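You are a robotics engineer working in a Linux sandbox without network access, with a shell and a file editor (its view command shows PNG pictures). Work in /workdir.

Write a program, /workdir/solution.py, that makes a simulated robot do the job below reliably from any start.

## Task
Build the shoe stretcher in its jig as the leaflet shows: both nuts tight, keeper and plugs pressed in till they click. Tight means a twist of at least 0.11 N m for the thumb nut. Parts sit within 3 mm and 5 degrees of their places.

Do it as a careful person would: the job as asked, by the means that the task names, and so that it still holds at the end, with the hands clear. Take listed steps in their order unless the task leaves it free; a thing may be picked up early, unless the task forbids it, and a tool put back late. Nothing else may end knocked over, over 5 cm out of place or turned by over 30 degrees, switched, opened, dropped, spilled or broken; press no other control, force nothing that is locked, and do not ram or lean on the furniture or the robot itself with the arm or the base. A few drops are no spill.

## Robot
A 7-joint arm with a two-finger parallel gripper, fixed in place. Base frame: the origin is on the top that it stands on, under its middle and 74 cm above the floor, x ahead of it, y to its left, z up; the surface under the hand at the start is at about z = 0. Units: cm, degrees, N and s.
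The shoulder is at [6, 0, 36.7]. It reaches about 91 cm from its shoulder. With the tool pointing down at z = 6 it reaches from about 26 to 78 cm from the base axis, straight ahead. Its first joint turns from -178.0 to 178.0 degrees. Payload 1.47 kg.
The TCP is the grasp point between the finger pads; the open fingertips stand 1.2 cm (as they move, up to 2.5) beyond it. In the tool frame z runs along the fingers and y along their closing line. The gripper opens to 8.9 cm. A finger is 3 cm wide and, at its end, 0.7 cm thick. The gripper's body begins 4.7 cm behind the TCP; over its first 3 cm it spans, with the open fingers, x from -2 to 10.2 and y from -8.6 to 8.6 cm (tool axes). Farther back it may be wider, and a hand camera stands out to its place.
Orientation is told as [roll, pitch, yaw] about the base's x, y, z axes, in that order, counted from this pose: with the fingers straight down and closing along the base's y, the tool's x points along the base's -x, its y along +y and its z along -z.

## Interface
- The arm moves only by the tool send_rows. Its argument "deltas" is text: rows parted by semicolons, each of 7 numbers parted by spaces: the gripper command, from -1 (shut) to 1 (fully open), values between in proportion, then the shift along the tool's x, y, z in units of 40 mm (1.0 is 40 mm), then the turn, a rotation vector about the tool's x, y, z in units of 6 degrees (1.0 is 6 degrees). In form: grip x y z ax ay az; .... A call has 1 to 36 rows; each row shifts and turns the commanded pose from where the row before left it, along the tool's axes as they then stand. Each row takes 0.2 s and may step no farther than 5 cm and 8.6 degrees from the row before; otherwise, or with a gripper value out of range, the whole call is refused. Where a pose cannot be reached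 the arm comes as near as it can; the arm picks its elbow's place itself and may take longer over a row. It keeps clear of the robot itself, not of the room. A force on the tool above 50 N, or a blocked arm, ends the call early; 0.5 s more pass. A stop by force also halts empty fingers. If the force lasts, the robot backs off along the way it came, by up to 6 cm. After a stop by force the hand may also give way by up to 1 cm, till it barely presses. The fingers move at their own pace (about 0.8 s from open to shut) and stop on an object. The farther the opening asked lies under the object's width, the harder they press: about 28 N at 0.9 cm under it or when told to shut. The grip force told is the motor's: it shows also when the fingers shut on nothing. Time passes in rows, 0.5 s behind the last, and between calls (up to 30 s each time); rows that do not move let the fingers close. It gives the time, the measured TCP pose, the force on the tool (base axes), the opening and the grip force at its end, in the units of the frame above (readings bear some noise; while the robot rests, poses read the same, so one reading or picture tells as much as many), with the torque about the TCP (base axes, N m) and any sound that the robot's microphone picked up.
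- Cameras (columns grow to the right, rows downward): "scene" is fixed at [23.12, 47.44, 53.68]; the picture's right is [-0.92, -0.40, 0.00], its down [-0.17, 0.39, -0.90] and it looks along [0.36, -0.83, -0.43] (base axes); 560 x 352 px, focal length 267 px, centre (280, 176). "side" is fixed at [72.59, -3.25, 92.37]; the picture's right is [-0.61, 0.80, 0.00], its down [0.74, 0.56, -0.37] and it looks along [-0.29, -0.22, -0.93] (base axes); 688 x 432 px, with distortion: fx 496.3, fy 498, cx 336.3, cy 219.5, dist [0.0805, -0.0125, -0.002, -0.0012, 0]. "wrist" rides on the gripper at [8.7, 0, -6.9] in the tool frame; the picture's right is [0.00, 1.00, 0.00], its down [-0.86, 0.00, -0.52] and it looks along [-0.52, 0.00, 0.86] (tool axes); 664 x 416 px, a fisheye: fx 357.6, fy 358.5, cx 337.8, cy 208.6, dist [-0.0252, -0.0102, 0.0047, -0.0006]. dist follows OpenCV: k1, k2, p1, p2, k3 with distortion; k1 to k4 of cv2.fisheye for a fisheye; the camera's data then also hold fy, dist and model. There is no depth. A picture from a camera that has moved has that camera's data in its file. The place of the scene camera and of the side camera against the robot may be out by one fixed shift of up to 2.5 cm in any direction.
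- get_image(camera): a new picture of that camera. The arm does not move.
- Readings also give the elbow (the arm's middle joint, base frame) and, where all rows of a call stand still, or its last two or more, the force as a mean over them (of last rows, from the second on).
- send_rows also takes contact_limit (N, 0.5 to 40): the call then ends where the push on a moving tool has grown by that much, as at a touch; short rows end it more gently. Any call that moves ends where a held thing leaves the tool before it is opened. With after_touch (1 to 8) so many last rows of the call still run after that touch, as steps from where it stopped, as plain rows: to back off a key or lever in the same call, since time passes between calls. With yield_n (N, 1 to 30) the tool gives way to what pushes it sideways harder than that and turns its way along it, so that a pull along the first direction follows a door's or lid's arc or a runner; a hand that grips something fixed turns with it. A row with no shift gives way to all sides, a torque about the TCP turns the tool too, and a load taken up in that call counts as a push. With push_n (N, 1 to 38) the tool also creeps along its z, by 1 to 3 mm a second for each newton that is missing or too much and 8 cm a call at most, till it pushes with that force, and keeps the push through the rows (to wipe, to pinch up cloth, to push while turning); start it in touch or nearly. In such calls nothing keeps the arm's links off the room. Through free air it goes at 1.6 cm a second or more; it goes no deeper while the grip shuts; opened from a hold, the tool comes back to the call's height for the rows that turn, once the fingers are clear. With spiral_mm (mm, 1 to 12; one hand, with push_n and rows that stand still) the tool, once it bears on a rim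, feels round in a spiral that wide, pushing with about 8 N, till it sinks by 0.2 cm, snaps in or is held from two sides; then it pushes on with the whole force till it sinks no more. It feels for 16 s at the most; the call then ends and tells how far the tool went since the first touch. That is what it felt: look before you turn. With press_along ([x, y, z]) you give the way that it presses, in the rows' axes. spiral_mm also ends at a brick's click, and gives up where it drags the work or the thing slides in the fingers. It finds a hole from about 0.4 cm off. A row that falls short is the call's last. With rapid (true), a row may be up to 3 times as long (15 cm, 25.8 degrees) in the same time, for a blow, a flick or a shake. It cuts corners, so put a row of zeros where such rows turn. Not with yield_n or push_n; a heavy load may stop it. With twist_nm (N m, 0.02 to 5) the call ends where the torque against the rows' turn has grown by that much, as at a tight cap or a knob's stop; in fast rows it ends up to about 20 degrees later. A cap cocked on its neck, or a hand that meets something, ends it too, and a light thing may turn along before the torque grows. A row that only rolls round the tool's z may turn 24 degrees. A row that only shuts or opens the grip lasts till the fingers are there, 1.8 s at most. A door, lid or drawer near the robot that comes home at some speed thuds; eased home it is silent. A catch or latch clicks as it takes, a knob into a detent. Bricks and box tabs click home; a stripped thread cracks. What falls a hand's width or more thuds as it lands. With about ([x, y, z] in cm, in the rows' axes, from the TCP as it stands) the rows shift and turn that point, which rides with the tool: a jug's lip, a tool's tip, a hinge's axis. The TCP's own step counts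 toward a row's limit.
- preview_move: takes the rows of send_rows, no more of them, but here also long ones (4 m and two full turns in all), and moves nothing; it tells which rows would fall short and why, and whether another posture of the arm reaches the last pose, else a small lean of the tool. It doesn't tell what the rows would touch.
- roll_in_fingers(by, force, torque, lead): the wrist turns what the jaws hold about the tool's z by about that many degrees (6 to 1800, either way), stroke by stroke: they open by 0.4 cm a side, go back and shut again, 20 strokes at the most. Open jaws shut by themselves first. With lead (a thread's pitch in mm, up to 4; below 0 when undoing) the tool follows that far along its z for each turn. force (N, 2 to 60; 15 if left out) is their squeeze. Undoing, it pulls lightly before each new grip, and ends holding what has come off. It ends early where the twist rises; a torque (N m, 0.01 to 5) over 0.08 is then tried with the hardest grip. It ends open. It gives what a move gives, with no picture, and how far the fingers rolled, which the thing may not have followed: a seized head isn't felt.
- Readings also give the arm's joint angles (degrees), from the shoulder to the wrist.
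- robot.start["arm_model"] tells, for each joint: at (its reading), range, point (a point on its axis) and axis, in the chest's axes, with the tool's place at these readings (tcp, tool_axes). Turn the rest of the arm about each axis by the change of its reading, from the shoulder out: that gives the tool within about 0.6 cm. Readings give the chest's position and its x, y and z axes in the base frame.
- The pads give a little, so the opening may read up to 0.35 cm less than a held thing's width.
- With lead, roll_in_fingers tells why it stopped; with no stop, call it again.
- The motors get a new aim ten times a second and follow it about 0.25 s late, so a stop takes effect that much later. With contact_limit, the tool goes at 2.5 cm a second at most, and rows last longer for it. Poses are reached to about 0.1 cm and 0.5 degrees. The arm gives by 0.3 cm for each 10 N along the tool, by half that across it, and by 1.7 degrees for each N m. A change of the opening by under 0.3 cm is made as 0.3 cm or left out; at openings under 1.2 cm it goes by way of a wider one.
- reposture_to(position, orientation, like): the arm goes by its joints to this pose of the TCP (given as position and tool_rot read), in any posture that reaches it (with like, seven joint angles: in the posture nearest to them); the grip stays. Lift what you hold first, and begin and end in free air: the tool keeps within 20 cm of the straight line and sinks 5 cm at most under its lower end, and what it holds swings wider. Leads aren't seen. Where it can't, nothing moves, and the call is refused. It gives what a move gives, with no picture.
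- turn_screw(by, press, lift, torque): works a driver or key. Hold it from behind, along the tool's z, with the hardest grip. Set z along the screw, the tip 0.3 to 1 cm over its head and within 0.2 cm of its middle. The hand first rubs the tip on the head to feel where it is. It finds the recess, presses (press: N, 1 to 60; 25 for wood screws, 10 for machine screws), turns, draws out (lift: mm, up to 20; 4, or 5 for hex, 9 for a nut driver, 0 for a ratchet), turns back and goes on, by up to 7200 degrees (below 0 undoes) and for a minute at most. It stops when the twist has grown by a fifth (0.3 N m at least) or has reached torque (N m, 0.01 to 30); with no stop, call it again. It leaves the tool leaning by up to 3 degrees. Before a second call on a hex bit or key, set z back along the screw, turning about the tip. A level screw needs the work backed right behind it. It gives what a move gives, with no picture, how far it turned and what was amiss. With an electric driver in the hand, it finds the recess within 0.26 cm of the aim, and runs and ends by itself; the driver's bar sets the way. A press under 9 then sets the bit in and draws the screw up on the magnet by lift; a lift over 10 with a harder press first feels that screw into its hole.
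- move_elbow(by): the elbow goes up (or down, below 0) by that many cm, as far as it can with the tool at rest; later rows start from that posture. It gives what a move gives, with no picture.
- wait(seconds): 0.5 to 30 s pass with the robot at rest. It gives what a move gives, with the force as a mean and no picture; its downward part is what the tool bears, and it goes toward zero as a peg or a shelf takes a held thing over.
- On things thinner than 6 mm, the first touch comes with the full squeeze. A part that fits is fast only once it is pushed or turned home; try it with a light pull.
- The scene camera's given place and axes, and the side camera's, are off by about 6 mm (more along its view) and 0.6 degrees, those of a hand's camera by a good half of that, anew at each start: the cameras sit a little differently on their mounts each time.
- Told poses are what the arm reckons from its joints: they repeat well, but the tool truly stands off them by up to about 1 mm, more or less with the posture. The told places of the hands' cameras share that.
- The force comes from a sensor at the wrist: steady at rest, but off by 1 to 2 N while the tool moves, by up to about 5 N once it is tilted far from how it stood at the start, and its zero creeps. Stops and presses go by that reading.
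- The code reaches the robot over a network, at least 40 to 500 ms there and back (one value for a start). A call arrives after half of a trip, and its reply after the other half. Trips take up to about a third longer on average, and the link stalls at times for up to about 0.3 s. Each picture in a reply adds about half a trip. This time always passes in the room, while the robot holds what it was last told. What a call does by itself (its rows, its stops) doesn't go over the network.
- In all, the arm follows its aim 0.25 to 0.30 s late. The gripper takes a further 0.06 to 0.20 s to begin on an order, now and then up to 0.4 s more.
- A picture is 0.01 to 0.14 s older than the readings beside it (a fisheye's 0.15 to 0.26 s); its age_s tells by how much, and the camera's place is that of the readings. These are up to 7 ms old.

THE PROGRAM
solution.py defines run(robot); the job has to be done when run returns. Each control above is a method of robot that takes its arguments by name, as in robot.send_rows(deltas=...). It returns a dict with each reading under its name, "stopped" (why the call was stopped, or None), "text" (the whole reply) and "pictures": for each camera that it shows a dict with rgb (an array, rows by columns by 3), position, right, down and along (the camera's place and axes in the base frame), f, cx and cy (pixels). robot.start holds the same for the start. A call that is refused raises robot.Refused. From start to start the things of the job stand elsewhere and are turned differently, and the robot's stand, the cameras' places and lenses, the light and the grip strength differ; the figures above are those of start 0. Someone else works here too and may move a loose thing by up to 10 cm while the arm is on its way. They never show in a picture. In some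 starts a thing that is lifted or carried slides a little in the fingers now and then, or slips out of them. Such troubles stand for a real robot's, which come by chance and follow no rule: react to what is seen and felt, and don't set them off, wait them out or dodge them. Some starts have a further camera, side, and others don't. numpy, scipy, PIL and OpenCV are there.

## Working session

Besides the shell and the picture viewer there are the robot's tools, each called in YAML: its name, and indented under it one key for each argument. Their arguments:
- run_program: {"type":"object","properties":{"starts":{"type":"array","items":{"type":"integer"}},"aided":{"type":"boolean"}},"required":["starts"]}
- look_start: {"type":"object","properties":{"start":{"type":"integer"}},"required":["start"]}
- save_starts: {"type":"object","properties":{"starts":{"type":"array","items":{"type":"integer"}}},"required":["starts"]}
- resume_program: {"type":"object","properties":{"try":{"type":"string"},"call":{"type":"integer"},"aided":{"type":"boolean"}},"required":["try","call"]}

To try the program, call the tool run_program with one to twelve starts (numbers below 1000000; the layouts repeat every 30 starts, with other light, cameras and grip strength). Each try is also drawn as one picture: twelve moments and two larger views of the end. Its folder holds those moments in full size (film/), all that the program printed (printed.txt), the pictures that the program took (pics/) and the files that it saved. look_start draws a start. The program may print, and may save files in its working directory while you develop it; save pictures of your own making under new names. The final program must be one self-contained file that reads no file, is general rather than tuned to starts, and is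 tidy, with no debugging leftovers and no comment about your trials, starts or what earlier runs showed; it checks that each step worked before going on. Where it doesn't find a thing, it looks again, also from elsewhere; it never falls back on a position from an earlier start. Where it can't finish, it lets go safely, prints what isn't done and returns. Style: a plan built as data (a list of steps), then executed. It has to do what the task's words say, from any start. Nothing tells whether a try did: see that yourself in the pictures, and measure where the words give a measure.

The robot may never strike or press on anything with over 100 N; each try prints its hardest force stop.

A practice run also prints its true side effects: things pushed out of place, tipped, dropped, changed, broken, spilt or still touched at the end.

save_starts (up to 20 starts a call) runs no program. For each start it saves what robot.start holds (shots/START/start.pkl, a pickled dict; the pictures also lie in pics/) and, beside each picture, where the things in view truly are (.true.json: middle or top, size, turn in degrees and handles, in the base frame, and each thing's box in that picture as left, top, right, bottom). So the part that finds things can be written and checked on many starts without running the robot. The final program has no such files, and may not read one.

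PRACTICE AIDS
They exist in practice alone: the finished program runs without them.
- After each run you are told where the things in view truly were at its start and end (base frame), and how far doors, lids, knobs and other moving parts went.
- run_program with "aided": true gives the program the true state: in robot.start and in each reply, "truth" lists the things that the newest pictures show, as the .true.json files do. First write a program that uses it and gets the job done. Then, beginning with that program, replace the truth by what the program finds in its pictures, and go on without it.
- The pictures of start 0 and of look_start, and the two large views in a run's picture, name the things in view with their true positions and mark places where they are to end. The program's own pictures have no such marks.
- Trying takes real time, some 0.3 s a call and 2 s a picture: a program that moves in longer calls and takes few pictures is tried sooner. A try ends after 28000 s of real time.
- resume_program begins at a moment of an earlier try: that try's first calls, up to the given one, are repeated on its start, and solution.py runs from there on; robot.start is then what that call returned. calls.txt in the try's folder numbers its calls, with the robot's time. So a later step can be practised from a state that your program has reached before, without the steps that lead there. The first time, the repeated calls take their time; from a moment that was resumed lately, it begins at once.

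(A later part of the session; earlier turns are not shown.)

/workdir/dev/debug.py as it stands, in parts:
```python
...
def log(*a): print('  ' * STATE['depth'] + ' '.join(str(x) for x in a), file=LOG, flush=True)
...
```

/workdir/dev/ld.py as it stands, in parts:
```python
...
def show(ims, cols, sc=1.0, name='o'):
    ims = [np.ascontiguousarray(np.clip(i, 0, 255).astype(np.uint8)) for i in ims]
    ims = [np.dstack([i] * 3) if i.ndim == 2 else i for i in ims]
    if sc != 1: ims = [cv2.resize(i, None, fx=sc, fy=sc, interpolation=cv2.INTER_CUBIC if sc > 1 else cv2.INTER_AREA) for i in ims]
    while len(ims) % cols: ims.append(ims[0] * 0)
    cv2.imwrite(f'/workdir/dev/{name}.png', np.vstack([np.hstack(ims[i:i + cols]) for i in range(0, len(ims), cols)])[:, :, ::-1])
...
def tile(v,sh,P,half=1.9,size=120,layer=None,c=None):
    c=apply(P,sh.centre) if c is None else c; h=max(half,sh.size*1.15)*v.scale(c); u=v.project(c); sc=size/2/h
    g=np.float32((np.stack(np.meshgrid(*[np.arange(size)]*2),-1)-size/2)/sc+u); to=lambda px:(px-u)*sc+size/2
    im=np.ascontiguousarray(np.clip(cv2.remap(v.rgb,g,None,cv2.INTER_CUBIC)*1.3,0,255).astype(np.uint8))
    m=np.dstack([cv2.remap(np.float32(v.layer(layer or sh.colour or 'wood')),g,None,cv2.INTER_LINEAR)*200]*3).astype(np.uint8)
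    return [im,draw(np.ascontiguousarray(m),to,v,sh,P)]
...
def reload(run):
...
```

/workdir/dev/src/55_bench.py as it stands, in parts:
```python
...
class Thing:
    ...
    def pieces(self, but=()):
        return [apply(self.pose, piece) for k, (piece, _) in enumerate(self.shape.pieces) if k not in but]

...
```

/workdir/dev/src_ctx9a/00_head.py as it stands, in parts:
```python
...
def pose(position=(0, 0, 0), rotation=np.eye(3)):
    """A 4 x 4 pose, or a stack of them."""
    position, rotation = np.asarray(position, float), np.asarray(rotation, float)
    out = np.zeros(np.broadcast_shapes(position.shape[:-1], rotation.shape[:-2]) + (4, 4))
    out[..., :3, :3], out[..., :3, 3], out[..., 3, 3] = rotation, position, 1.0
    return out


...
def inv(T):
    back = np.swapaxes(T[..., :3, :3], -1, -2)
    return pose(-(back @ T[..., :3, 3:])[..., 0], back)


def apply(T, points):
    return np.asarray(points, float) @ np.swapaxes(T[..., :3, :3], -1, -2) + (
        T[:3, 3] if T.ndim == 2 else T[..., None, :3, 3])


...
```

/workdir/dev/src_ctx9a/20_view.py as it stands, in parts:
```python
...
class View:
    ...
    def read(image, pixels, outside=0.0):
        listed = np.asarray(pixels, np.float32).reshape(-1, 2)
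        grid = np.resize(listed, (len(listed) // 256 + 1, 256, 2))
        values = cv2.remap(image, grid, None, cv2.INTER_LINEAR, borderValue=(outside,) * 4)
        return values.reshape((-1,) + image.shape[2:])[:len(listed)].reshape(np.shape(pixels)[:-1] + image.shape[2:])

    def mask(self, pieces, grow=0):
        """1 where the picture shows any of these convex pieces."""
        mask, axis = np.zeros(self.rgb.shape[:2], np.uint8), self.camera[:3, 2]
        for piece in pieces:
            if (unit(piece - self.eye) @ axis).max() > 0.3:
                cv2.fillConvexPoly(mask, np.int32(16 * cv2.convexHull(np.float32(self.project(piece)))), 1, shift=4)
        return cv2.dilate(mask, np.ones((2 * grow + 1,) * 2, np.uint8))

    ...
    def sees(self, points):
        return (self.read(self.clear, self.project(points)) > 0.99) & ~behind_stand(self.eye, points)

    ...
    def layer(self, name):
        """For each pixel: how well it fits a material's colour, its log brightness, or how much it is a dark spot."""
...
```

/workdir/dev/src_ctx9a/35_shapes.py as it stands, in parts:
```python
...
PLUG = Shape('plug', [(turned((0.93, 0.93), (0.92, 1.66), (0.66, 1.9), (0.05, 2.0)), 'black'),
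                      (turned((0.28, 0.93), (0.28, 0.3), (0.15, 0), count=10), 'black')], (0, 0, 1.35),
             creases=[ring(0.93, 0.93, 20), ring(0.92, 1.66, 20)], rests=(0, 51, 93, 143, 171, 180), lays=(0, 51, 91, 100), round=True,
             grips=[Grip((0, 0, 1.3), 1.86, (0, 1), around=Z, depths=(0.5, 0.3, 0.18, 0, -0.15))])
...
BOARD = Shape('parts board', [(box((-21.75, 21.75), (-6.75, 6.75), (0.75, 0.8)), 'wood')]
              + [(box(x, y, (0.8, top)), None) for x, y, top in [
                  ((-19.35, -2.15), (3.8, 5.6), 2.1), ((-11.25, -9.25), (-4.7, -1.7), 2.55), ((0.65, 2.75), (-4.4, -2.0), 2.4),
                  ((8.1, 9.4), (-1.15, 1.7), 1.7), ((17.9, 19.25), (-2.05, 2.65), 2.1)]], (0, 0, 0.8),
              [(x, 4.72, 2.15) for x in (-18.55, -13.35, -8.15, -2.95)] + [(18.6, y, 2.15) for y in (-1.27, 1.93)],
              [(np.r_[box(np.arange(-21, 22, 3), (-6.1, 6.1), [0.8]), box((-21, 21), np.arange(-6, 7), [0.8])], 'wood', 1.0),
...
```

View /workdir/dev/o.png

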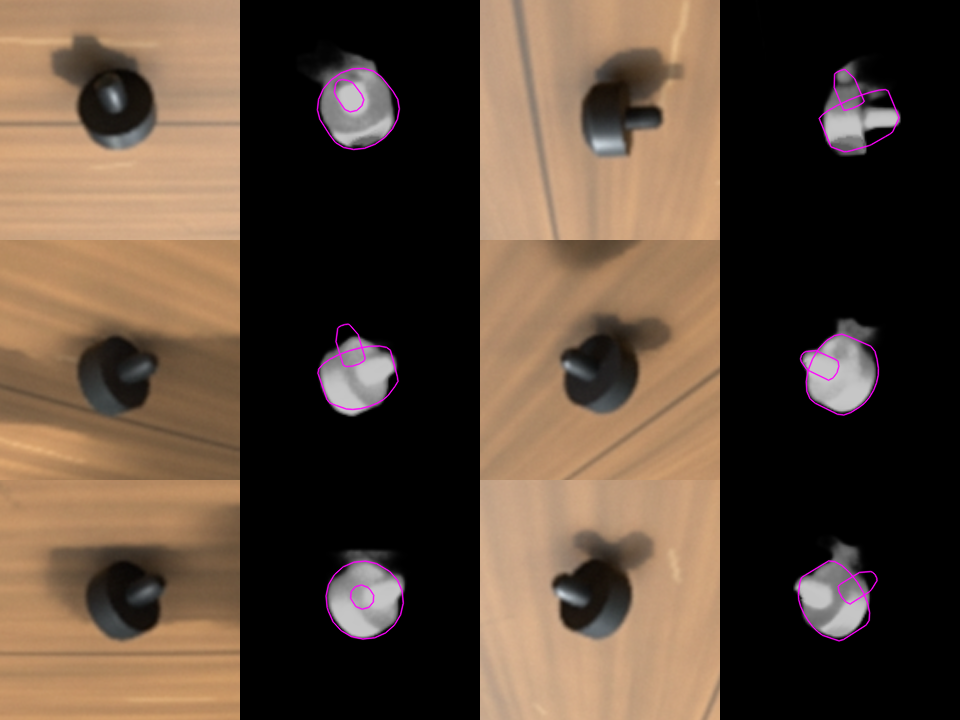

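```bash
cd /workdir/dev; cat src/20_view.py src/30_jig.py
```

```text
# ---------------------------------------------------------------- pictures

def soft(value):
    return 0.5 + 0.5 * np.tanh(0.5 * value)


@dataclass
class Lens:
    """What all pictures share: the camera's place on the tool, gains that undo its colour cast, grey patches."""
    mount: np.ndarray = field(default_factory=CAMERA_MOUNT.copy)
    gains: np.ndarray = field(default_factory=lambda: np.ones(3, np.float32))
    greys: list = field(default_factory=list)


class View:
    """One picture of the wrist camera."""

    def __init__(self, picture, hand, opening, lens):
        self.rgb = np.asarray(picture['rgb'], np.float32)
        self.focal = np.array([picture['f'], picture.get('fy', picture['f'])])
        self.centre = np.array([picture['cx'], picture['cy']])
        self.dist = np.asarray(picture['dist'], float)
        self.hand, self.opening, self.lens = hand, opening, lens
        self.size = np.array(self.rgb.shape[1::-1])
        self.cache = {}

    @property
    def camera(self):
        return self.hand @ self.lens.mount

    @property
    def eye(self):
        return self.camera[:3, 3]

    def bend(self, angle):
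        a2, k = angle * angle, self.dist
        return 1 + a2 * (k[0] + a2 * (k[1] + a2 * (k[2] + a2 * k[3])))

    def project(self, points):
        camera = self.camera
        local = (points - camera[:3, 3]) @ camera[:3, :3]
        radius = np.maximum(np.hypot(local[..., 0], local[..., 1]), 1e-9)
        angle = np.minimum(np.arctan2(radius, local[..., 2]), 1.35)
        return self.centre + self.focal * local[..., :2] * (angle * self.bend(angle) / radius)[..., None]

    def rays(self, pixels):
        m = (np.asarray(pixels, float) - self.centre) / self.focal
        bent = np.maximum(np.linalg.norm(m, axis=-1), 1e-9)
        angle = bent
        for _ in range(6):
            angle = bent / self.bend(angle)
        return np.concatenate([m * (np.sin(angle) / bent)[..., None], np.cos(angle)[..., None]], -1) @ self.camera[:3, :3].T

    def at_height(self, pixels, z):
        rays = self.rays(pixels)
        return self.eye + rays * ((z - self.eye[2]) / np.minimum(rays[..., 2], -1e-3))[..., None]

    @staticmethod
    def read(image, pixels, outside=0.0):
        listed = np.asarray(pixels, np.float32).reshape(-1, 2)
        grid = np.resize(listed, (len(listed) // 256 + 1, 256, 2))
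        values = cv2.remap(image, grid, None, cv2.INTER_LINEAR, borderValue=(outside,) * 4)
        return values.reshape((-1,) + image.shape[2:])[:len(listed)].reshape(np.shape(pixels)[:-1] + image.shape[2:])

    def mask(self, pieces, grow=0):
        """1 where the picture shows any of these convex pieces."""
        mask, axis = np.zeros(self.rgb.shape[:2], np.uint8), self.camera[:3, 2]
        for piece in pieces:
            if (unit(piece - self.eye) @ axis).max() > 0.3:
                cv2.fillConvexPoly(mask, np.int32(16 * cv2.convexHull(np.float32(self.project(piece)))), 1, shift=4)
        return cv2.dilate(mask, np.ones((2 * grow + 1,) * 2, np.uint8))

    @property
    def clear(self):
        """1 where the picture shows the room and not the fingers or the lens's rim."""
        if 'clear' not in self.cache:
            disc = cv2.circle(np.zeros(self.rgb.shape[:2], np.uint8), np.int32(self.centre).tolist(), int(self.focal[0]), 1, -1)
            fingers = self.mask([apply(self.hand, piece) for piece in finger_pieces(self.opening)], 2)
            self.cache['clear'] = np.float32(cv2.erode(disc, np.ones((5, 5), np.uint8), borderValue=0) > fingers)
        return self.cache['clear']

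    def cover(self, pieces):
        """Leaves out of the clear part of the picture what these pieces hide."""
        self.cache['clear'] = self.clear * (1 - self.mask(pieces, 2))

    def sees(self, points):
        return (self.read(self.clear, self.project(points)) > 0.99) & ~behind_stand(self.eye, points)

    @property
    def green(self):
        if 'green' not in self.cache:
            self.cache['green'] = self.rgb @ np.float32([-0.385, 1, -0.615])
        return self.cache['green']

    def layer(self, name):
        """For each pixel: how well it fits a material's colour, its log brightness, or how much it is a dark spot."""
        if name not in self.cache:
            rgb = cv2.GaussianBlur(self.rgb, (0, 0), 0.7)
            r, light, b = cv2.split(np.log(rgb * self.lens.gains + 4))
            redder, warmer = r - light, light - b
            grey = soft((0.18 - np.hypot(redder, warmer + 0.03)) / 0.025)
            glare = soft((rgb[..., 1] - 238) / 3) * np.maximum(soft((rgb[..., 2] - 222) / 4), soft((warmer - 0.42) / 0.02))
            glare = np.maximum(glare, 0.85 * soft((rgb[..., 1] - 249) / 1.5))
            bright = np.log(rgb @ np.float32([0.5, 0.4, 0.1]) + 10)
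            blurs = [cv2.GaussianBlur(bright, (0, 0), s) for s in (0.9, 1.5, 2.5, 4.2, 7.0)]
            spot = np.max([wide - fine for fine, wide in zip(blurs, blurs[2:])], 0)
            red, green, blue = cv2.split(rgb * self.lens.gains)
            dull = (0.62 * soft((19 - red + blue) / 2.5) + 0.38 * soft((6 - red + blue) / 2)) * soft((red - green + 10) / 1.5)
            dark = soft((105 - green) / 8)
            steel = np.maximum(grey * (0.75 * soft((light - 3.55) / 0.06) + 0.25 * soft((light - 3.9) / 0.08)), glare)
            scale = np.clip(self.scale(self.at_height(self.centre, 1.0)), 3, 32)
            shade = cv2.morphologyEx(light, cv2.MORPH_BLACKHAT, np.ones((int(2.8 * scale) | 1,) * 2, np.uint8))
            on_grey = self.mask(self.lens.greys, 2) > 0
            dark = np.where(on_grey, dark * (0.45 * soft((shade - 0.33) / 0.05) + 0.55 * soft((shade - 0.8) / 0.08)), dark)
            steel = np.where(on_grey, 0.45 * steel, steel)
            ringed = cv2.morphologyEx(dull * dark, cv2.MORPH_CLOSE, cv2.getStructuringElement(cv2.MORPH_ELLIPSE, (int(1.3 * scale) | 1,) * 2))
            self.cache.update(
                edge=np.minimum(np.hypot(*np.gradient(blurs[0])) / 0.08, 1),
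                tones=np.log(rgb + 12), bright=bright, spot=np.clip(spot / 0.25, 0, 1), black=np.maximum(dull * dark, ringed * soft((6 - red + blue) / 2)), steel=steel,
                brass=np.maximum(soft((warmer - 0.52 - 0.3 * np.maximum(0, 4.4 - light)) / 0.035), 0.7 * glare),
                red=soft((redder - warmer - 0.27) / 0.035) * soft((redder - 0.3) / 0.03),
                wood=soft((light - 4.72) / 0.12 + np.minimum(0.035 - redder + warmer, 0.1) / 0.025)
                * soft((redder - 0.07) / 0.015) * soft((0.52 - warmer) / 0.03))
            shaded = soft((warmer - redder - 0.05) / 0.02) * soft((redder - 0.07) / 0.015) * soft((light - 3.8) / 0.06)
            self.cache['timber'] = np.maximum(self.cache['wood'] ** 2, shaded)
        return self.cache[name]

    def value(self, name, points, unseen=0.0):
        return np.where(self.sees(points), self.read(self.layer(name), self.project(points)), unseen)

    def scale(self, point):
        """Pixels to a cm at a point."""
        return self.focal[0] / np.linalg.norm(point - self.eye, axis=-1)


def behind_stand(eye, points):
    """Whether the robot's plate hides points from an eye."""
    hidden = False
    for z in (PLATE[2][0], PLATE[2][1]):
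        share = np.clip((z - points[..., 2:]) / np.maximum(eye[..., 2:] - points[..., 2:], 1e-3), 0, 1)
        x, y, _ = np.moveaxis(points + share * (eye - points), -1, 0)
        hidden = hidden | (x > PLATE[0][0]) & (x < PLATE[0][1]) & (y > PLATE[1][0]) & (y < PLATE[1][1])
    return hidden


def finger_pieces(opening):
    """Convex pieces that cover the fingers and their links, in the tool frame."""
    half, tip = opening / 2, tip_depth(opening)
    pieces = [box((-1.5, 1.5), (half, half + 0.7), (tip, tip - 4.6)),
              box((-0.9, 0.9), (half, half + 1.45), (tip - 1.5, tip - 4.6)),
              np.r_[box((-1.6, 1.6), (half + 0.2, half + 2.2), (tip - 3.9, tip - 6.5)),
                    box((-1.6, 1.6), (half + 0.2, half + 4.6), (tip - 5.6, tip - 6.5))]]
    return [piece * (1, side, 1) for piece in pieces for side in (1, -1)]


def steepest(view, image, pixels, normals, reach):
    """Offsets along the normals to where the image falls fastest, and how fast it falls there."""
    steps = np.arange(-reach - 1, reach + 1.1, 0.5)
    line = pixels[:, None] + steps[:, None] * normals[:, None]
    fall = -2 * ndimage.gaussian_filter1d(view.read(image, line), 1.5, axis=1, order=1, mode='nearest')
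    best = np.clip((fall * (1 - 0.3 * (steps / reach) ** 2)).argmax(1), 1, len(steps) - 2)
    before, peak, after = (fall[np.arange(len(fall)), best + k] for k in (-1, 0, 1))
    offset = steps[best] + np.clip(0.25 * (before - after) / np.minimum(before - 2 * peak + after, -1e-6), -0.5, 0.5)
    return offset, np.where(abs(offset) < reach, peak, 0.0)


def image_normals(view, points, tangents, outward):
    """Pixels of edge points, and the unit normals of their edges there, pointing outward."""
    pixels = view.project(points)
    along = view.project(points + 0.02 * tangents) - pixels
    normals = unit(np.stack([along[:, 1], -along[:, 0]], 1))
    return pixels, normals * np.sign(((view.project(points + 0.02 * outward) - pixels) * normals).sum(1))[:, None]


# ---------------------------------------------------------------- the jig, and the camera's mount

JIG_TOP, POCKET_FLOOR = 1.6, 1.2
JIG_GREEN = np.array([82, 125, 102])
JIG_OUTLINE = np.array([(-17, -6), (17, -6), (17, 6), (-17, 6)], float)
TOE_POCKET = np.array([(-1.57, 0.82), (15.05, 0.82), (15.02, 1.36), (14.25, 2.64), (13.52, 3.34), (12.46, 3.94),
                       (11.42, 4.27), (10.44, 4.45), (8.82, 4.57), (7.26, 4.54), (2.24, 3.99), (-1.57, 3.56)])
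HEEL_POCKET = np.array([(-10.02, -2.77), (-10.02, 2.77), (-12.7, 2.77), (-13.46, 2.62), (-14.1, 2.35), (-14.9, 1.65),
                        (-15.3, 1.02), (-15.52, 0), (-15.3, -1.02), (-14.9, -1.65), (-14.1, -2.35), (-13.46, -2.62),
                        (-12.7, -2.77)])
POCKETS = [TOE_POCKET, TOE_POCKET[::-1] * (1, -1), HEEL_POCKET]


def along_polygon(polygon, step):
    """Points on a counter-clockwise polygon, with their tangents and outward normals, at z = 0."""
    points, tangents = [], []
    for a, b in zip(polygon, np.roll(polygon, -1, 0)):
        count = max(1, int(np.linalg.norm(b - a) / step))
        points += [a + (b - a) * (k + 0.5) / count for k in range(count)]
        tangents += [unit(b - a)] * count
    points, tangents = (np.c_[np.array(v), np.zeros(len(v))] for v in (points, tangents))
    return points, tangents, np.cross(tangents, Z)


JIG_EDGES = [np.concatenate(v) for v in zip(along_polygon(JIG_OUTLINE, 0.4),
                                            *(along_polygon(p[::-1], 0.4) for p in POCKETS))]


def spot_jig(views):
    """The jig's rough pose, by matching its green top in the pictures; None if they don't show it."""
    scale, corner = 1.5, np.array([-40.0, -90.0])
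    grid = np.stack(np.meshgrid(np.arange(220), np.arange(270)), -1) / scale + corner
    grid = np.concatenate([grid, np.full(grid.shape[:2] + (1,), JIG_TOP)], -1)
    votes, seen = 0.0, 1e-3
    for view in views:
        pixels = view.project(grid)
        clear = view.read(view.clear, pixels)
        votes = votes + clear * view.read(np.float32(view.green > 0.065 * view.rgb.sum(2) + 2), pixels)
        seen = seen + clear
    green = np.float32(np.where(seen > 0.5, 2 * votes / seen - 1, 0))
    best = (0.0, None)
    for yaw in rad(np.arange(0, 360, 3)):
        kernel = np.zeros((65, 65), np.float32)
        for polygon, value in [(JIG_OUTLINE * (1.12, 1.35), -1), (JIG_OUTLINE, 1)] + [(p, -1) for p in POCKETS]:
            corners = polygon @ turn(Z * yaw)[:2, :2].T * scale + 32
            cv2.fillPoly(kernel, [np.int32(corners * 16)], value, shift=4)
        kernel = np.where(kernel > 0, 0.5 / (kernel > 0).sum(), 0.5 * kernel / (kernel < 0).sum())
        _, score, _, (col, row) = cv2.minMaxLoc(cv2.filter2D(green, -1, np.float32(kernel), borderType=cv2.BORDER_CONSTANT))
        if score > best[0]:
            best = score, flat(*grid[row, col, :2], 0, yaw)
    return best[1] if best[0] > 0.55 else None


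def fit_jig(views, jig, reaches, mount=None):
    """Fits the jig's pose to its edges in the pictures; and with it the camera's mount, in place, if that is given."""
    points, tangents, outward = JIG_EDGES
    points = points + Z * JIG_TOP
    state = np.r_[jig[:2, 3], yaw_of(jig)]
    usual, spread = state, np.array([0.3, 0.3, 0.003])
    if mount is not None:
        state = np.r_[state, mount[:3, 3] - CAMERA_MOUNT[:3, 3], turn_of(CAMERA_MOUNT[:3, :3].T @ mount[:3, :3])]
        usual, spread = np.r_[usual, np.zeros(6)], np.r_[9, 9, 9, [0.35] * 3, [rad(0.35)] * 3]

    def placed(values):
        if mount is not None:
            mount[:] = pose(CAMERA_MOUNT[:3, 3] + values[3:6], CAMERA_MOUNT[:3, :3] @ turn(values[6:]))
        return flat(values[0], values[1], 0, values[2])

    def misses(values):
        T = placed(values)
        return np.concatenate([((view.project(apply(T, model)) - pixels) * normals).sum(1)
                               for view, model, pixels, normals in marks] + [3 * (values - usual) / spread])

    for reach in reaches:
        jig, marks = placed(state), []
        for view in views:
            world = apply(jig, points)
            pixels, normals = image_normals(view, world, tangents @ jig[:3, :3].T, outward @ jig[:3, :3].T)
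            span = max(2.5, reach * view.focal[0] / np.linalg.norm(view.eye - jig[:3, 3]))
            offset, fall = steepest(view, view.green, pixels, normals, span)
            good = view.sees(world) & (fall > max(1.5, 0.4 * np.percentile(fall, 70)))
            marks.append((view, points[good], (pixels + offset[:, None] * normals)[good], normals[good]))
        state = least_squares(misses, state, loss='soft_l1', f_scale=0.4, x_scale='jac', max_nfev=12).x
    return placed(state)


def calibrate(views, jig, lens):
    """Sets the camera's mount by the jig's edges and its gains by the jig's green; gives the jig's pose."""
    jig = fit_jig(views, jig, (1.3, 0.8, 0.4, 0.25, 0.15, 0.15), lens.mount)
    patch = apply(jig, box(np.arange(-9, -2, 0.7), np.arange(-5, 5.5), [JIG_TOP]))
    green = np.concatenate([view.read(view.rgb, view.project(patch))[view.sees(patch)] for view in views])
    lens.gains = np.float32(JIG_GREEN / np.median(green, 0))
    for view in views:
        view.cache.clear()
    return jig
```

```bash
cd /workdir/dev; export OMP_NUM_THREADS=1; cat > t_x.py <<'E'
exec(open('/workdir/dev/ld.py').read())
ims=[]
for run in ('030_start59','028_start34'):
    vs,d=reload(run); n=0; last=None
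    rows=[(k,t) for k,r in enumerate(d['views']) for t in r['truth'] if t['name']=='heel block' and t['tilt']>20]
    print(run,rows[0],apply(inv(d['board']),np.array(rows[0][1]['centre'])),len(rows))
    for k,t in rows:
        v=vs[k]; c=np.array(t['centre'])
        if v.sees(c) and n<6: n+=1; print(k,np.linalg.norm(v.eye-c).round()); ims+=tile(v,PLUG,pose(c+Z*50),half=9,size=200,c=c,layer='timber')
show(ims,6)
E
python t_x.py; sed -n '/^HEEL/,/^SPINDLE/p;/^BOARD/,$p' src/35_shapes.py; sed -n '/^class Shape/,/^def /p' src/35_shapes.py
```

```text
030_start59 (27, {'name': 'heel block', 'centre': [64.3, 19.3, 3.8], 'size': [5.4, 5.4, 4.6], 'yaw': -73.0, 'tilt': 161, 'foot_top_z': [0.5, 7.2]}) [-14.131  -2.937   3.82 ] 210
29 29.0
30 25.0
31 57.0
32 52.0
33 22.0
34 20.0
028_start34 (50, {'name': 'heel block', 'centre': [41.1, 46.3, 3.4], 'size': [5.4, 5.4, 4.6], 'yaw': -87.0, 'tilt': 106, 'foot_top_z': [0.0, 6.8]}) [4.254 7.613 3.417] 291
50 39.0
52 26.0
53 31.0
54 19.0
55 19.0
56 20.0
HEEL, SPINDLE, LINK = heel_shape(), spindle_shape(), link_shape()
KEEPER = Shape('keeper', [(box((-0.88, 0.88), (-2.26, 2.26), (0.94, 1.63)), 'brass')]
               + [(turned((0.27, 0.94), (0.27, 0.25), (0.12, 0), count=10, at=(0, y)), 'brass') for y in (-1.6, 1.6)],
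               (0, 0, 1.25), creases=[box((-0.88, 0.88), (-2.26, 2.26), [z])[[0, 1, 3, 2]] for z in (0.94, 1.63)],
               rests=(0, 53, 90, 180), lays=(0, 53, 90, 100, 108), alike=HALF_TURNS,
               grips=[Grip((0, 0, 1.28), 1.8, (0, 1, 2), across=X, depths=(0.5, 0.35, 0.22, 0, -0.15)),
                      Grip((0, 0, 1.28), 4.6, (0, 1, 2), across=Y, depths=(0.5, 0.35, 0.22, 0, -0.15))])
NUT = Shape('thumb nut', [(turned((0.76, 0), (0.85, 0.09), (0.85, 0.91), (0.76, 1.0)), 'brass')], (0, 0, 0.5), [(0, 0, 1.0)],
            creases=[ring(r, z, 20) for r in (0.8, 0.27) for z in (0, 1.0)], rests=(0, 90), lays=(0, 20, 40), round=True,
            alike=[np.eye(4), pose(Z, DOWN)], grips=[Grip((0, 0, 0.5), 1.7, (0,), around=Z, depths=(0.3, 0.15, 0.55, 0, -0.15))])
PLUG = Shape('plug', [(turned((0.93, 0.93), (0.92, 1.66), (0.66, 1.9), (0.05, 2.0)), 'black'),
                      (turned((0.28, 0.93), (0.28, 0.3), (0.15, 0), count=10), 'black')], (0, 0, 1.35),
             creases=[ring(0.93, 0.93, 20), ring(0.92, 1.66, 20)], rests=(0, 51, 93, 143, 171, 180), lays=(0, 51, 91, 100), round=True,
             grips=[Grip((0, 0, 1.3), 1.86, (0, 1), around=Z, depths=(0.5, 0.3, 0.18, 0, -0.15))])
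SPACER, KNURLED_NUT, SLEEVE = (Shape(name, [(turned((radius, 0), (radius, top)), colour)], (0, 0, top / 2), round=True)
                               for name, radius, top, colour in [('spacer', 1.35, 1.35, 'brass'), ('knurled nut', 1.7, 1.4, 'black'),
                                                                 ('sleeve', 2.8, 5.0, 'red')])
BOARD = Shape('parts board', [(box((-21.75, 21.75), (-6.75, 6.75), (0.75, 0.8)), 'wood')]
BOARD = Shape('parts board', [(box((-21.75, 21.75), (-6.75, 6.75), (0.75, 0.8)), 'wood')]
              + [(box(x, y, (0.8, top)), None) for x, y, top in [
              + [(box(x, y, (0.8, top)), None) for x, y, top in [
                  ((-19.35, -2.15), (3.8, 5.6), 2.1), ((-11.25, -9.25), (-4.7, -1.7), 2.55), ((0.65, 2.75), (-4.4, -2.0), 2.4),
                  ((-19.35, -2.15), (3.8, 5.6), 2.1), ((-11.25, -9.25), (-4.7, -1.7), 2.55), ((0.65, 2.75), (-4.4, -2.0), 2.4),
                  ((8.1, 9.4), (-1.15, 1.7), 1.7), ((17.9, 19.25), (-2.05, 2.65), 2.1)]], (0, 0, 0.8),
                  ((8.1, 9.4), (-1.15, 1.7), 1.7), ((17.9, 19.25), (-2.05, 2.65), 2.1)]], (0, 0, 0.8),
              [(x, 4.72, 2.15) for x in (-18.55, -13.35, -8.15, -2.95)] + [(18.6, y, 2.15) for y in (-1.27, 1.93)],
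              [(x, 4.72, 2.15) for x in (-18.55, -13.35, -8.15, -2.95)] + [(18.6, y, 2.15) for y in (-1.27, 1.93)],
              [(np.r_[box(np.arange(-21, 22, 3), (-6.1, 6.1), [0.8]), box((-21, 21), np.arange(-6, 7), [0.8])], 'wood', 1.0),
              [(np.r_[box(np.arange(-21, 22, 3), (-6.1, 6.1), [0.8]), box((-21, 21), np.arange(-6, 7), [0.8])], 'wood', 1.0),
               (np.r_[box(np.arange(-21, 22, 3), (-7.6, 7.4), [0.8]), box((-22.6, 22.6), np.arange(-6, 7), [0.8])], 'wood', -1.0)])
               (np.r_[box(np.arange(-21, 22, 3), (-7.6, 7.4), [0.8]), box((-22.6, 22.6), np.arange(-6, 7), [0.8])], 'wood', -1.0)])
LEAN = turn(X * rad(63))
LEAN = turn(X * rad(63))
LEAFLET = Shape('leaflet', [(box((-21, 21), (0, 9), [0]) @ LEAN.T, 'steel')], (0, 0, 0), samples=[
LEAFLET = Shape('leaflet', [(box((-21, 21), (0, 9), [0]) @ LEAN.T, 'steel')], (0, 0, 0), samples=[
    (np.r_[box(np.arange(-20, 21, 2), [0.6], [0]), box((-20.4, 20.4), np.arange(1, 9), [0])] @ LEAN.T, 'steel', 1.0),
    (np.r_[box(np.arange(-20, 21, 2), [0.6], [0]), box((-20.4, 20.4), np.arange(1, 9), [0])] @ LEAN.T, 'steel', 1.0),
    (np.r_[box(np.arange(-20, 21, 2), [-0.6], [0]), box((-21.8, 21.8), np.arange(1, 9), [0])] @ LEAN.T, 'steel', -1.0)])
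    (np.r_[box(np.arange(-20, 21, 2), [-0.6], [0]), box((-21.8, 21.8), np.arange(1, 9), [0])] @ LEAN.T, 'steel', -1.0)])




class Shape:
    """Convex pieces with the colour that outlines them, dark holes that face up, and points of known colour.

    `rests` are the tilts at which it may be found lying, `lays` those at which it is best let go on the way to upright:
    degrees about its y, or else rotation vectors. Wooden pieces have no colour.
    """
    name: str
    pieces: list
    centre: tuple
    holes: np.ndarray = field(default_factory=lambda: np.zeros((0, 3)))
    samples: list = field(default_factory=list)
    grips: list = field(default_factory=list)
    creases: list = field(default_factory=list)
    rests: tuple = (0,)
    lays: tuple = (0,)
    round: bool = False
    alike: list = field(default_factory=lambda: [np.eye(4)])

    def __post_init__(self):
        self.centre, self.holes = np.array(self.centre, float), np.array(self.holes, float)
        self.points = np.concatenate([piece for piece, _ in self.pieces])
        self.size = np.linalg.norm(self.points - self.centre, axis=1).max()
        self.colour = self.pieces[0][1]

    @cached_property
    def outlined(self):
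        """The same shape, with its wood as a colour."""
        return self if self.colour else replace(self, pieces=[(piece, colour or 'timber') for piece, colour in self.pieces])

    @cached_property
    def faces(self):
        """The face planes of each piece."""
        return [np.unique(ConvexHull(piece).equations.round(4), axis=0) for piece, _ in self.pieces]


def tipped(tilt):
```

View /workdir/dev/o.png

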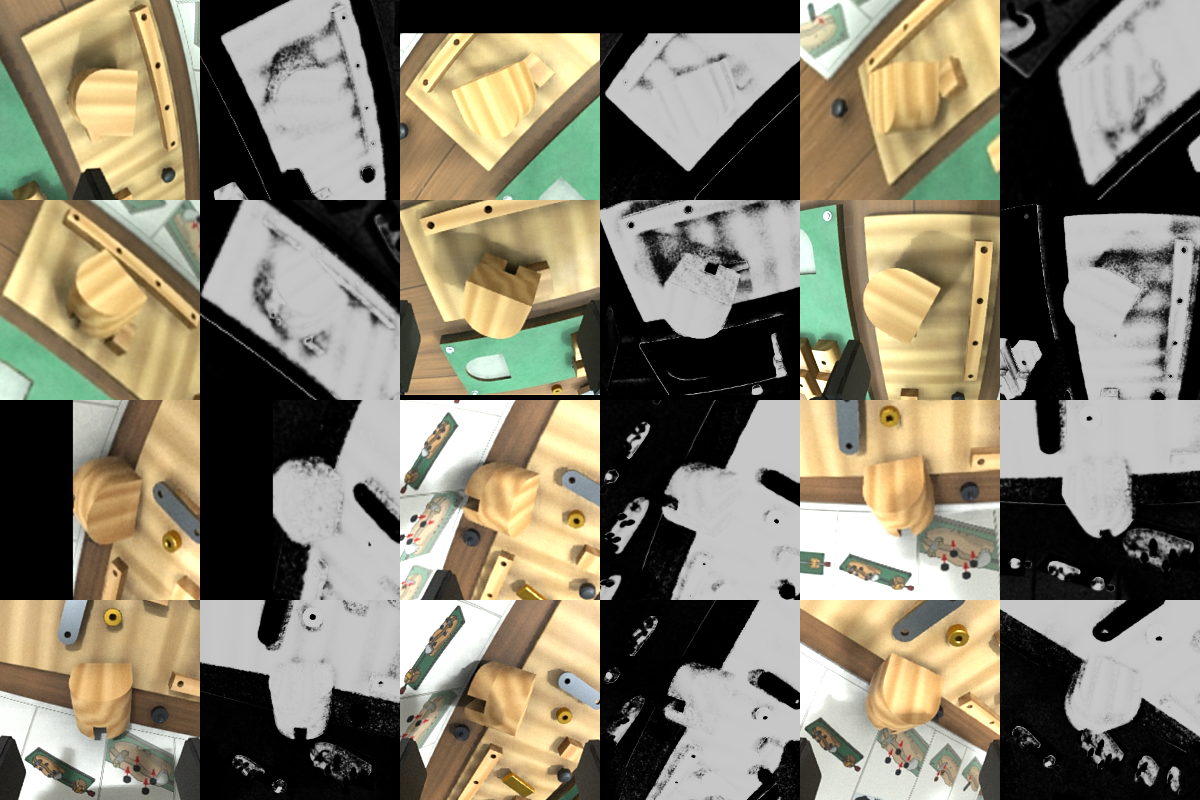

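```bash
cd /workdir/dev; export OMP_NUM_THREADS=1; cat > t_x.py <<'E'
exec(open('/workdir/dev/ld.py').read())
ims=[]
for run,ks in (('030_start59',(29,30,31,32,33,34)),('028_start34',(50,52,53,54,55,56))):
    vs,d=reload(run)
    c=np.array([t for r in d['views'] for t in r['truth'] if t['name']=='heel block' and t['tilt']>20][0]['centre'])
    for k in ks:
        v=vs[k]; v.layer('wood'); rgb=cv2.GaussianBlur(v.rgb,(0,0),1.2); r,g,b=cv2.split(np.log(rgb*v.lens.gains+4))
        m=(v.mask([apply(d['board'],BOARD.pieces[0][0])])*v.clear*(v.layer('timber')>.5))>0
        hue=(r-g)-0.5*(g-b); print(run,k,np.percentile((r-g)[m],(10,50,90)),np.percentile((g-b)[m],(10,50,90)),np.percentile(hue[m],(10,50,90)),(v.rgb[...,0][m]>250).mean().round(2))
        v.cache['h']=np.clip(0.5+(hue-np.median(hue[m]))*8,0,1.27)
        ims+=tile(v,PLUG,pose(c+Z*50),half=9,size=200,c=c,layer='h')
show(ims,6)
E
python t_x.py
```

```text
030_start59 29 [0.22  0.243 0.297] [0.247 0.279 0.33 ] [0.088 0.103 0.137] 0.0
030_start59 30 [0.217 0.244 0.31 ] [0.23  0.272 0.37 ] [0.093 0.112 0.13 ] 0.0
030_start59 31 [0.221 0.243 0.302] [0.246 0.285 0.373] [0.087 0.101 0.124] 0.0
030_start59 32 [0.228 0.251 0.306] [0.266 0.303 0.372] [0.087 0.101 0.123] 0.0
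030_start59 33 [0.212 0.233 0.303] [0.208 0.266 0.355] [0.086 0.105 0.132] 0.0
030_start59 34 [0.217 0.243 0.292] [0.241 0.286 0.334] [0.086 0.104 0.126] 0.0
028_start34 50 [0.157 0.208 0.257] [0.243 0.293 0.357] [0.027 0.059 0.087] 0.0
028_start34 52 [0.181 0.206 0.249] [0.236 0.274 0.345] [0.053 0.067 0.086] 0.02
028_start34 53 [0.193 0.214 0.268] [0.272 0.306 0.371] [0.046 0.061 0.089] 0.0
028_start34 54 [0.194 0.216 0.273] [0.269 0.303 0.393] [0.046 0.064 0.09 ] 0.0
028_start34 55 [0.181 0.204 0.271] [0.218 0.273 0.38 ] [0.054 0.071 0.09 ] 0.0
028_start34 56 [0.184 0.216 0.279] [0.267 0.303 0.39 ] [0.04  0.062 0.088] 0.0
```

View /workdir/dev/o.png

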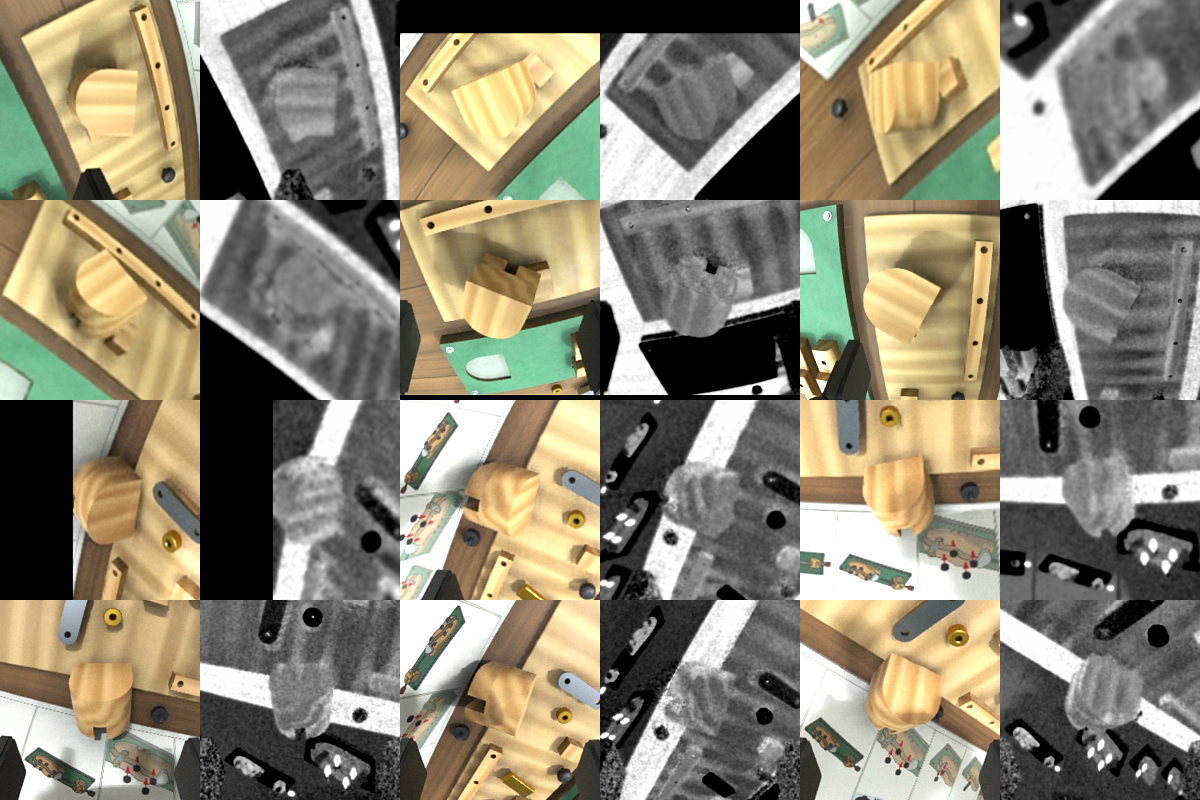

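```bash
cd /workdir/dev; export OMP_NUM_THREADS=1; sed -i 's/hue=(r-g)-0.5\*(g-b); print(.*$/hue=(r-g)+0.15*(g-b)/; s/np.clip(0.5+(hue-np.median(hue\[m\]))\*8,0,1.27)/np.clip(0.3+(hue-np.percentile(hue[m],35))*7,0,1.27)/' t_x.py; python t_x.py
```

```text
(no output)
```

View /workdir/dev/o.png

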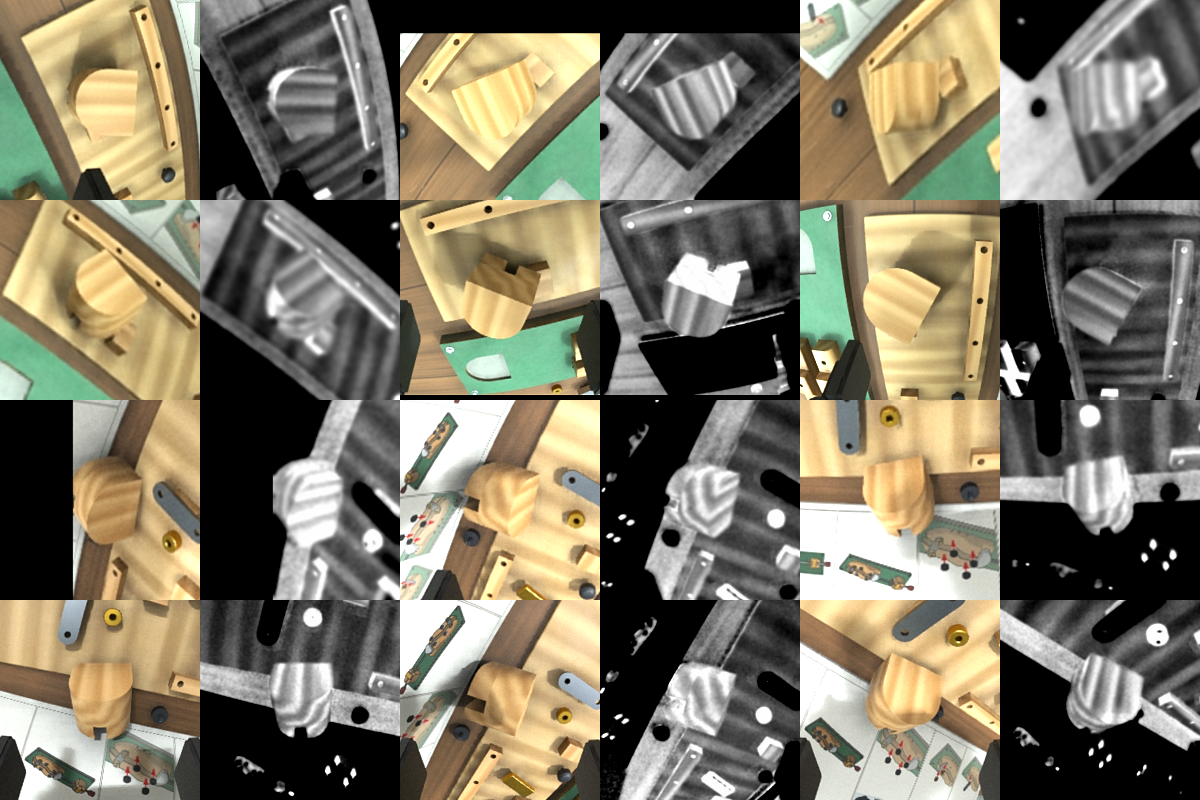

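```bash
cd /workdir/dev; cp -r src src_ctx10; sed -n '/^def tipped/,/^def spindle_shape/p' src/35_shapes.py; cat t_f.py; cat ed.py
```

```text
def tipped(tilt):
    return turn(rad(tilt * Y if np.isscalar(tilt) else tilt))


HALF_TURNS = [np.eye(4), flat(0, 0, 0, np.pi)]


def lying(*levels, count=16):
    """A round piece about the x axis, from (radius, x) pairs."""
    return turned(*levels, count=count)[:, [2, 0, 1]]


def toe_shape(side):
    """A toe half; its rounded side faces side * y."""
    def section(x, top):
        width = np.interp(x, [-8.25, 0.5, 2.1, 3.7, 4.7, 5.7, 6.75, 7.45, 8.25], [2.6, 3.55, 3.6, 3.47, 3.29, 2.95, 2.35, 1.66, 0.4])
        return [(x, side * (y - 1.8), z) for y, z in
                [(0, 0), (width, 0), (width, top - 1.2), (0.88 * width, top - 0.35), (0.62 * width, top), (0, top)]]

    def loft(*stations):
        return np.concatenate([section(x, top) for x, top in stations]), None

    profile = [(-8.25, 0), (-8.25, 2.6), (-4.75, 2.6), (-4.75, 4.0), (-1.35, 4.0), (0.75, 2.6), (6.95, 2.6), (8.25, 1.8), (8.25, 0)]
    mirror = np.array([1, side, 1])
    stud = np.array([5.55, -0.5, 0]) * mirror
    top = np.r_[box((-7.6, -5.4), (-1.3, -0.2), [2.6]), box((-4.1, -1.9), (-1.3, 0), [4.0]), box((1.2, 3.4, 4.6), (-1.3, 0.6), [2.6])]
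    return Shape('toe half', [loft((-8.25, 2.6), (0.5, 2.6), (2.1, 2.6), (3.7, 2.6), (4.7, 2.6), (5.7, 2.6), (6.95, 2.6), (8.25, 1.8)),
                              loft((-4.75, 4.0), (-1.35, 4.0), (0.75, 2.6)),
                              (turned((0.21, 2.6), (0.21, 4.3), count=8, at=stud), 'steel')],
                 (-0.7, -0.2 * side, 1.5), np.array([(-3.03, -0.49, 4.07), (-6.43, -0.59, 2.67), (2.17, -0.1, 2.67)]) * mirror,
                 [(top * mirror, 'wood', 1.0)],
                 [Grip((2.0, 0, 1.25), 3.6, (0, 1), across=Y),
                  Grip((-2.6, -0.15 * side, 1.6), 3.3, (0, 1), across=Y, rough=0.3),
                  Grip((-6.0, -0.35 * side, 1.3), 3.0, (0, 1), across=Y, rough=1.5),
                  Grip(stud + Z * 3.6, 0.42, (2,), around=Z, rough=3.0)]
                 + [Grip((x, y * side, 1.4), width, (0, 1), across=turn(X * rad(roll)) @ Y, rough=4 + abs(roll) / 5)
                    for x, y, width in ((-6.0, -0.35, 3.25), (2.0, 0, 3.85)) for roll in (-20, -10, 10, 20)]
                 + [Grip((x, y * side, top / 2), top, (0, 1), across=Z, depths=(0.8, 0.5), rough=0.1 * abs(x + 1))
                    for x, top, outer in ((-3.0, 4.0, 0.3), (2.9, 2.6, 0.5), (-6.6, 2.6, 0.1)) for y in (outer, -1.2)],
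                 creases=[np.array([(x, -1.8 * side, z) for x, z in profile])],
                 rests=[X * roll for roll in (0, 90, -90, 180)], lays=[X * side * roll for roll in (0, 37, -39, 128, -132)])


def heel_shape():
    back = ring(2.7, 0, 24)[6:19]
    top = box((-1.3, -0.2, 2.1), (-1.9, -1.1, 1.1, 1.9), [4.5])
    sole = np.r_[back, [(2.7, -2.7, 0), (2.7, 2.7, 0)]]
    cheek = np.r_[back[:6], [(-2.64, 0.56, 0), (2.7, 0.56, 0), (2.7, 2.7, 0)]] + Z * 4.55
    front = np.array([(2.7, side * y, z) for side in (1, -1) for y, z in [(2.7, 0), (2.7, 4.55), (0.56, 4.55), (0.56, 2.8)][::side]])
    slot = box([-2.64], (-0.56, 0.56), (2.8, 4.55))[[0, 1, 3, 2]]
    return Shape('heel block', [(prism(sole, 0, 4.55), None)], (0.3, 0, 2.2),
                 [(0.9, 1.6, 4.57), (0.9, -1.6, 4.57)],
                 [(top, 'wood', 1.2), (box((3.3, 3.8), (-2, -1, 1, 2), [4.5]), 'wood', -0.3),
                  (box((-1.5, -0.5, 0.5, 1.5), [0], [4.5]), 'spot', 0.3)],
                 [Grip((1.0, 0, 3.0), 5.4, (0,), across=Y, depths=(1.2, 0.4)),
                  Grip((0, 0, 2.2), 5.4, (0,), across=X, depths=(1.0, 0.4)),
                  Grip((-0.4, 0, 2.6), 5.4, (0,), across=Y, depths=(0.8, 0.4), rough=2.0)]
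                 + [Grip((0, y, 2.6), 5.4, (0,), across=X, depths=(0.8, 0.4), rough=3.0) for y in (-0.8, 0.8)],
                 creases=[sole, cheek, cheek * (1, -1, 1), front, slot], rests=(0, 90, 180, 90 * X, -90 * X), lays=(0, 90, 90 * X, -90 * X))


def spindle_shape():
exec(open('/workdir/dev/fallen.py').read())
ims=[]; rng=np.random.default_rng(0); sel=[int(a) for a in sys.argv[1:]]
for n,(run,vs,d,c) in enumerate(cases()):
    if sel and n not in sel: continue
    b=bench_of(c); sh=shape_of(c['name'],c['right']); p=np.array(c['truth']['centre']); sc=b.woodwork(); out=[]
    for views in (vs[c['first']:c['mid']],vs[c['end']:c['end']+1],vs[c['mid']:c['end']]):
        t=time.time(); P=timber_spots(views,sc.hidden); P=P[b.holds(P)]; R=[]
        for q in P:
            T,s=find_by_outline(sh,q,[v for v in views if v.sees(q)],sc)
            if s>0.5: R.append((s,np.linalg.norm(apply(T,(sh.points.min(0)+sh.points.max(0))/2)-p),T))
        R.sort(key=lambda r:-r[0]); good=[r for r in R if r[1]<2.5][:1]; bad=[r for r in R if r[1]>=2.5][:1]
        H=find_by_holes([sh],views,b.floor,lambda x:np.linalg.norm(x-p,axis=1)<9)
        out.append('%d pts '%len(P)+' '.join('%.2f d%.1f t%.0f%s'%(s,e,np.degrees(tilt_of(T)),' sl%.1f/%.1f'%(slot_shown(T,views),slot_shown(T@pose(Z*4.55,turn(X*np.pi)),views)) if sh is HEEL else '') for s,e,T in good)+''.join(' BAD%.2f d%.0f'%r[:2] for r in bad)+(' HOLES%.1f'%H[0][0] if H and H[0][0]>4 else ''))
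    print(n,c['name'][:4],c['truth']['tilt'],' | '.join(out))
    if sh is HEEL and good:
      T=good[0][2]
      for v in views:
        im,to=fullcrop(v,p+box((-4.5,4.5),(-4.5,4.5),(0,)),(200,150),0)
        for cr in sh.creases[1:3]: cv2.polylines(im,[np.int32(16*to(v.project(apply(T,cr))))],True,(0,0,255),1,cv2.LINE_AA,4)
        cv2.putText(im,'%d'%n,(2,12),0,.45,(0,255,0)); ims.append(im)
show(ims,8)
def sub(path, old, new):
    path = '/workdir/dev/' + (path if '.py' in path else __import__('glob').glob('/workdir/dev/src/%s*' % path)[0][13:])
    s = open(path).read(); assert s.count(old) == 1, (path, s.count(old), old); open(path, 'w').write(s.replace(old, new))
def cut(path, a, b, new):
    path = '/workdir/dev/' + (path if '.py' in path else __import__('glob').glob('/workdir/dev/src/%s*' % path)[0][13:])
    s = open(path).read(); i = s.index(a); j = s.index(b, i) if b else len(s); open(path, 'w').write(s[:i] + new + s[j:])
```

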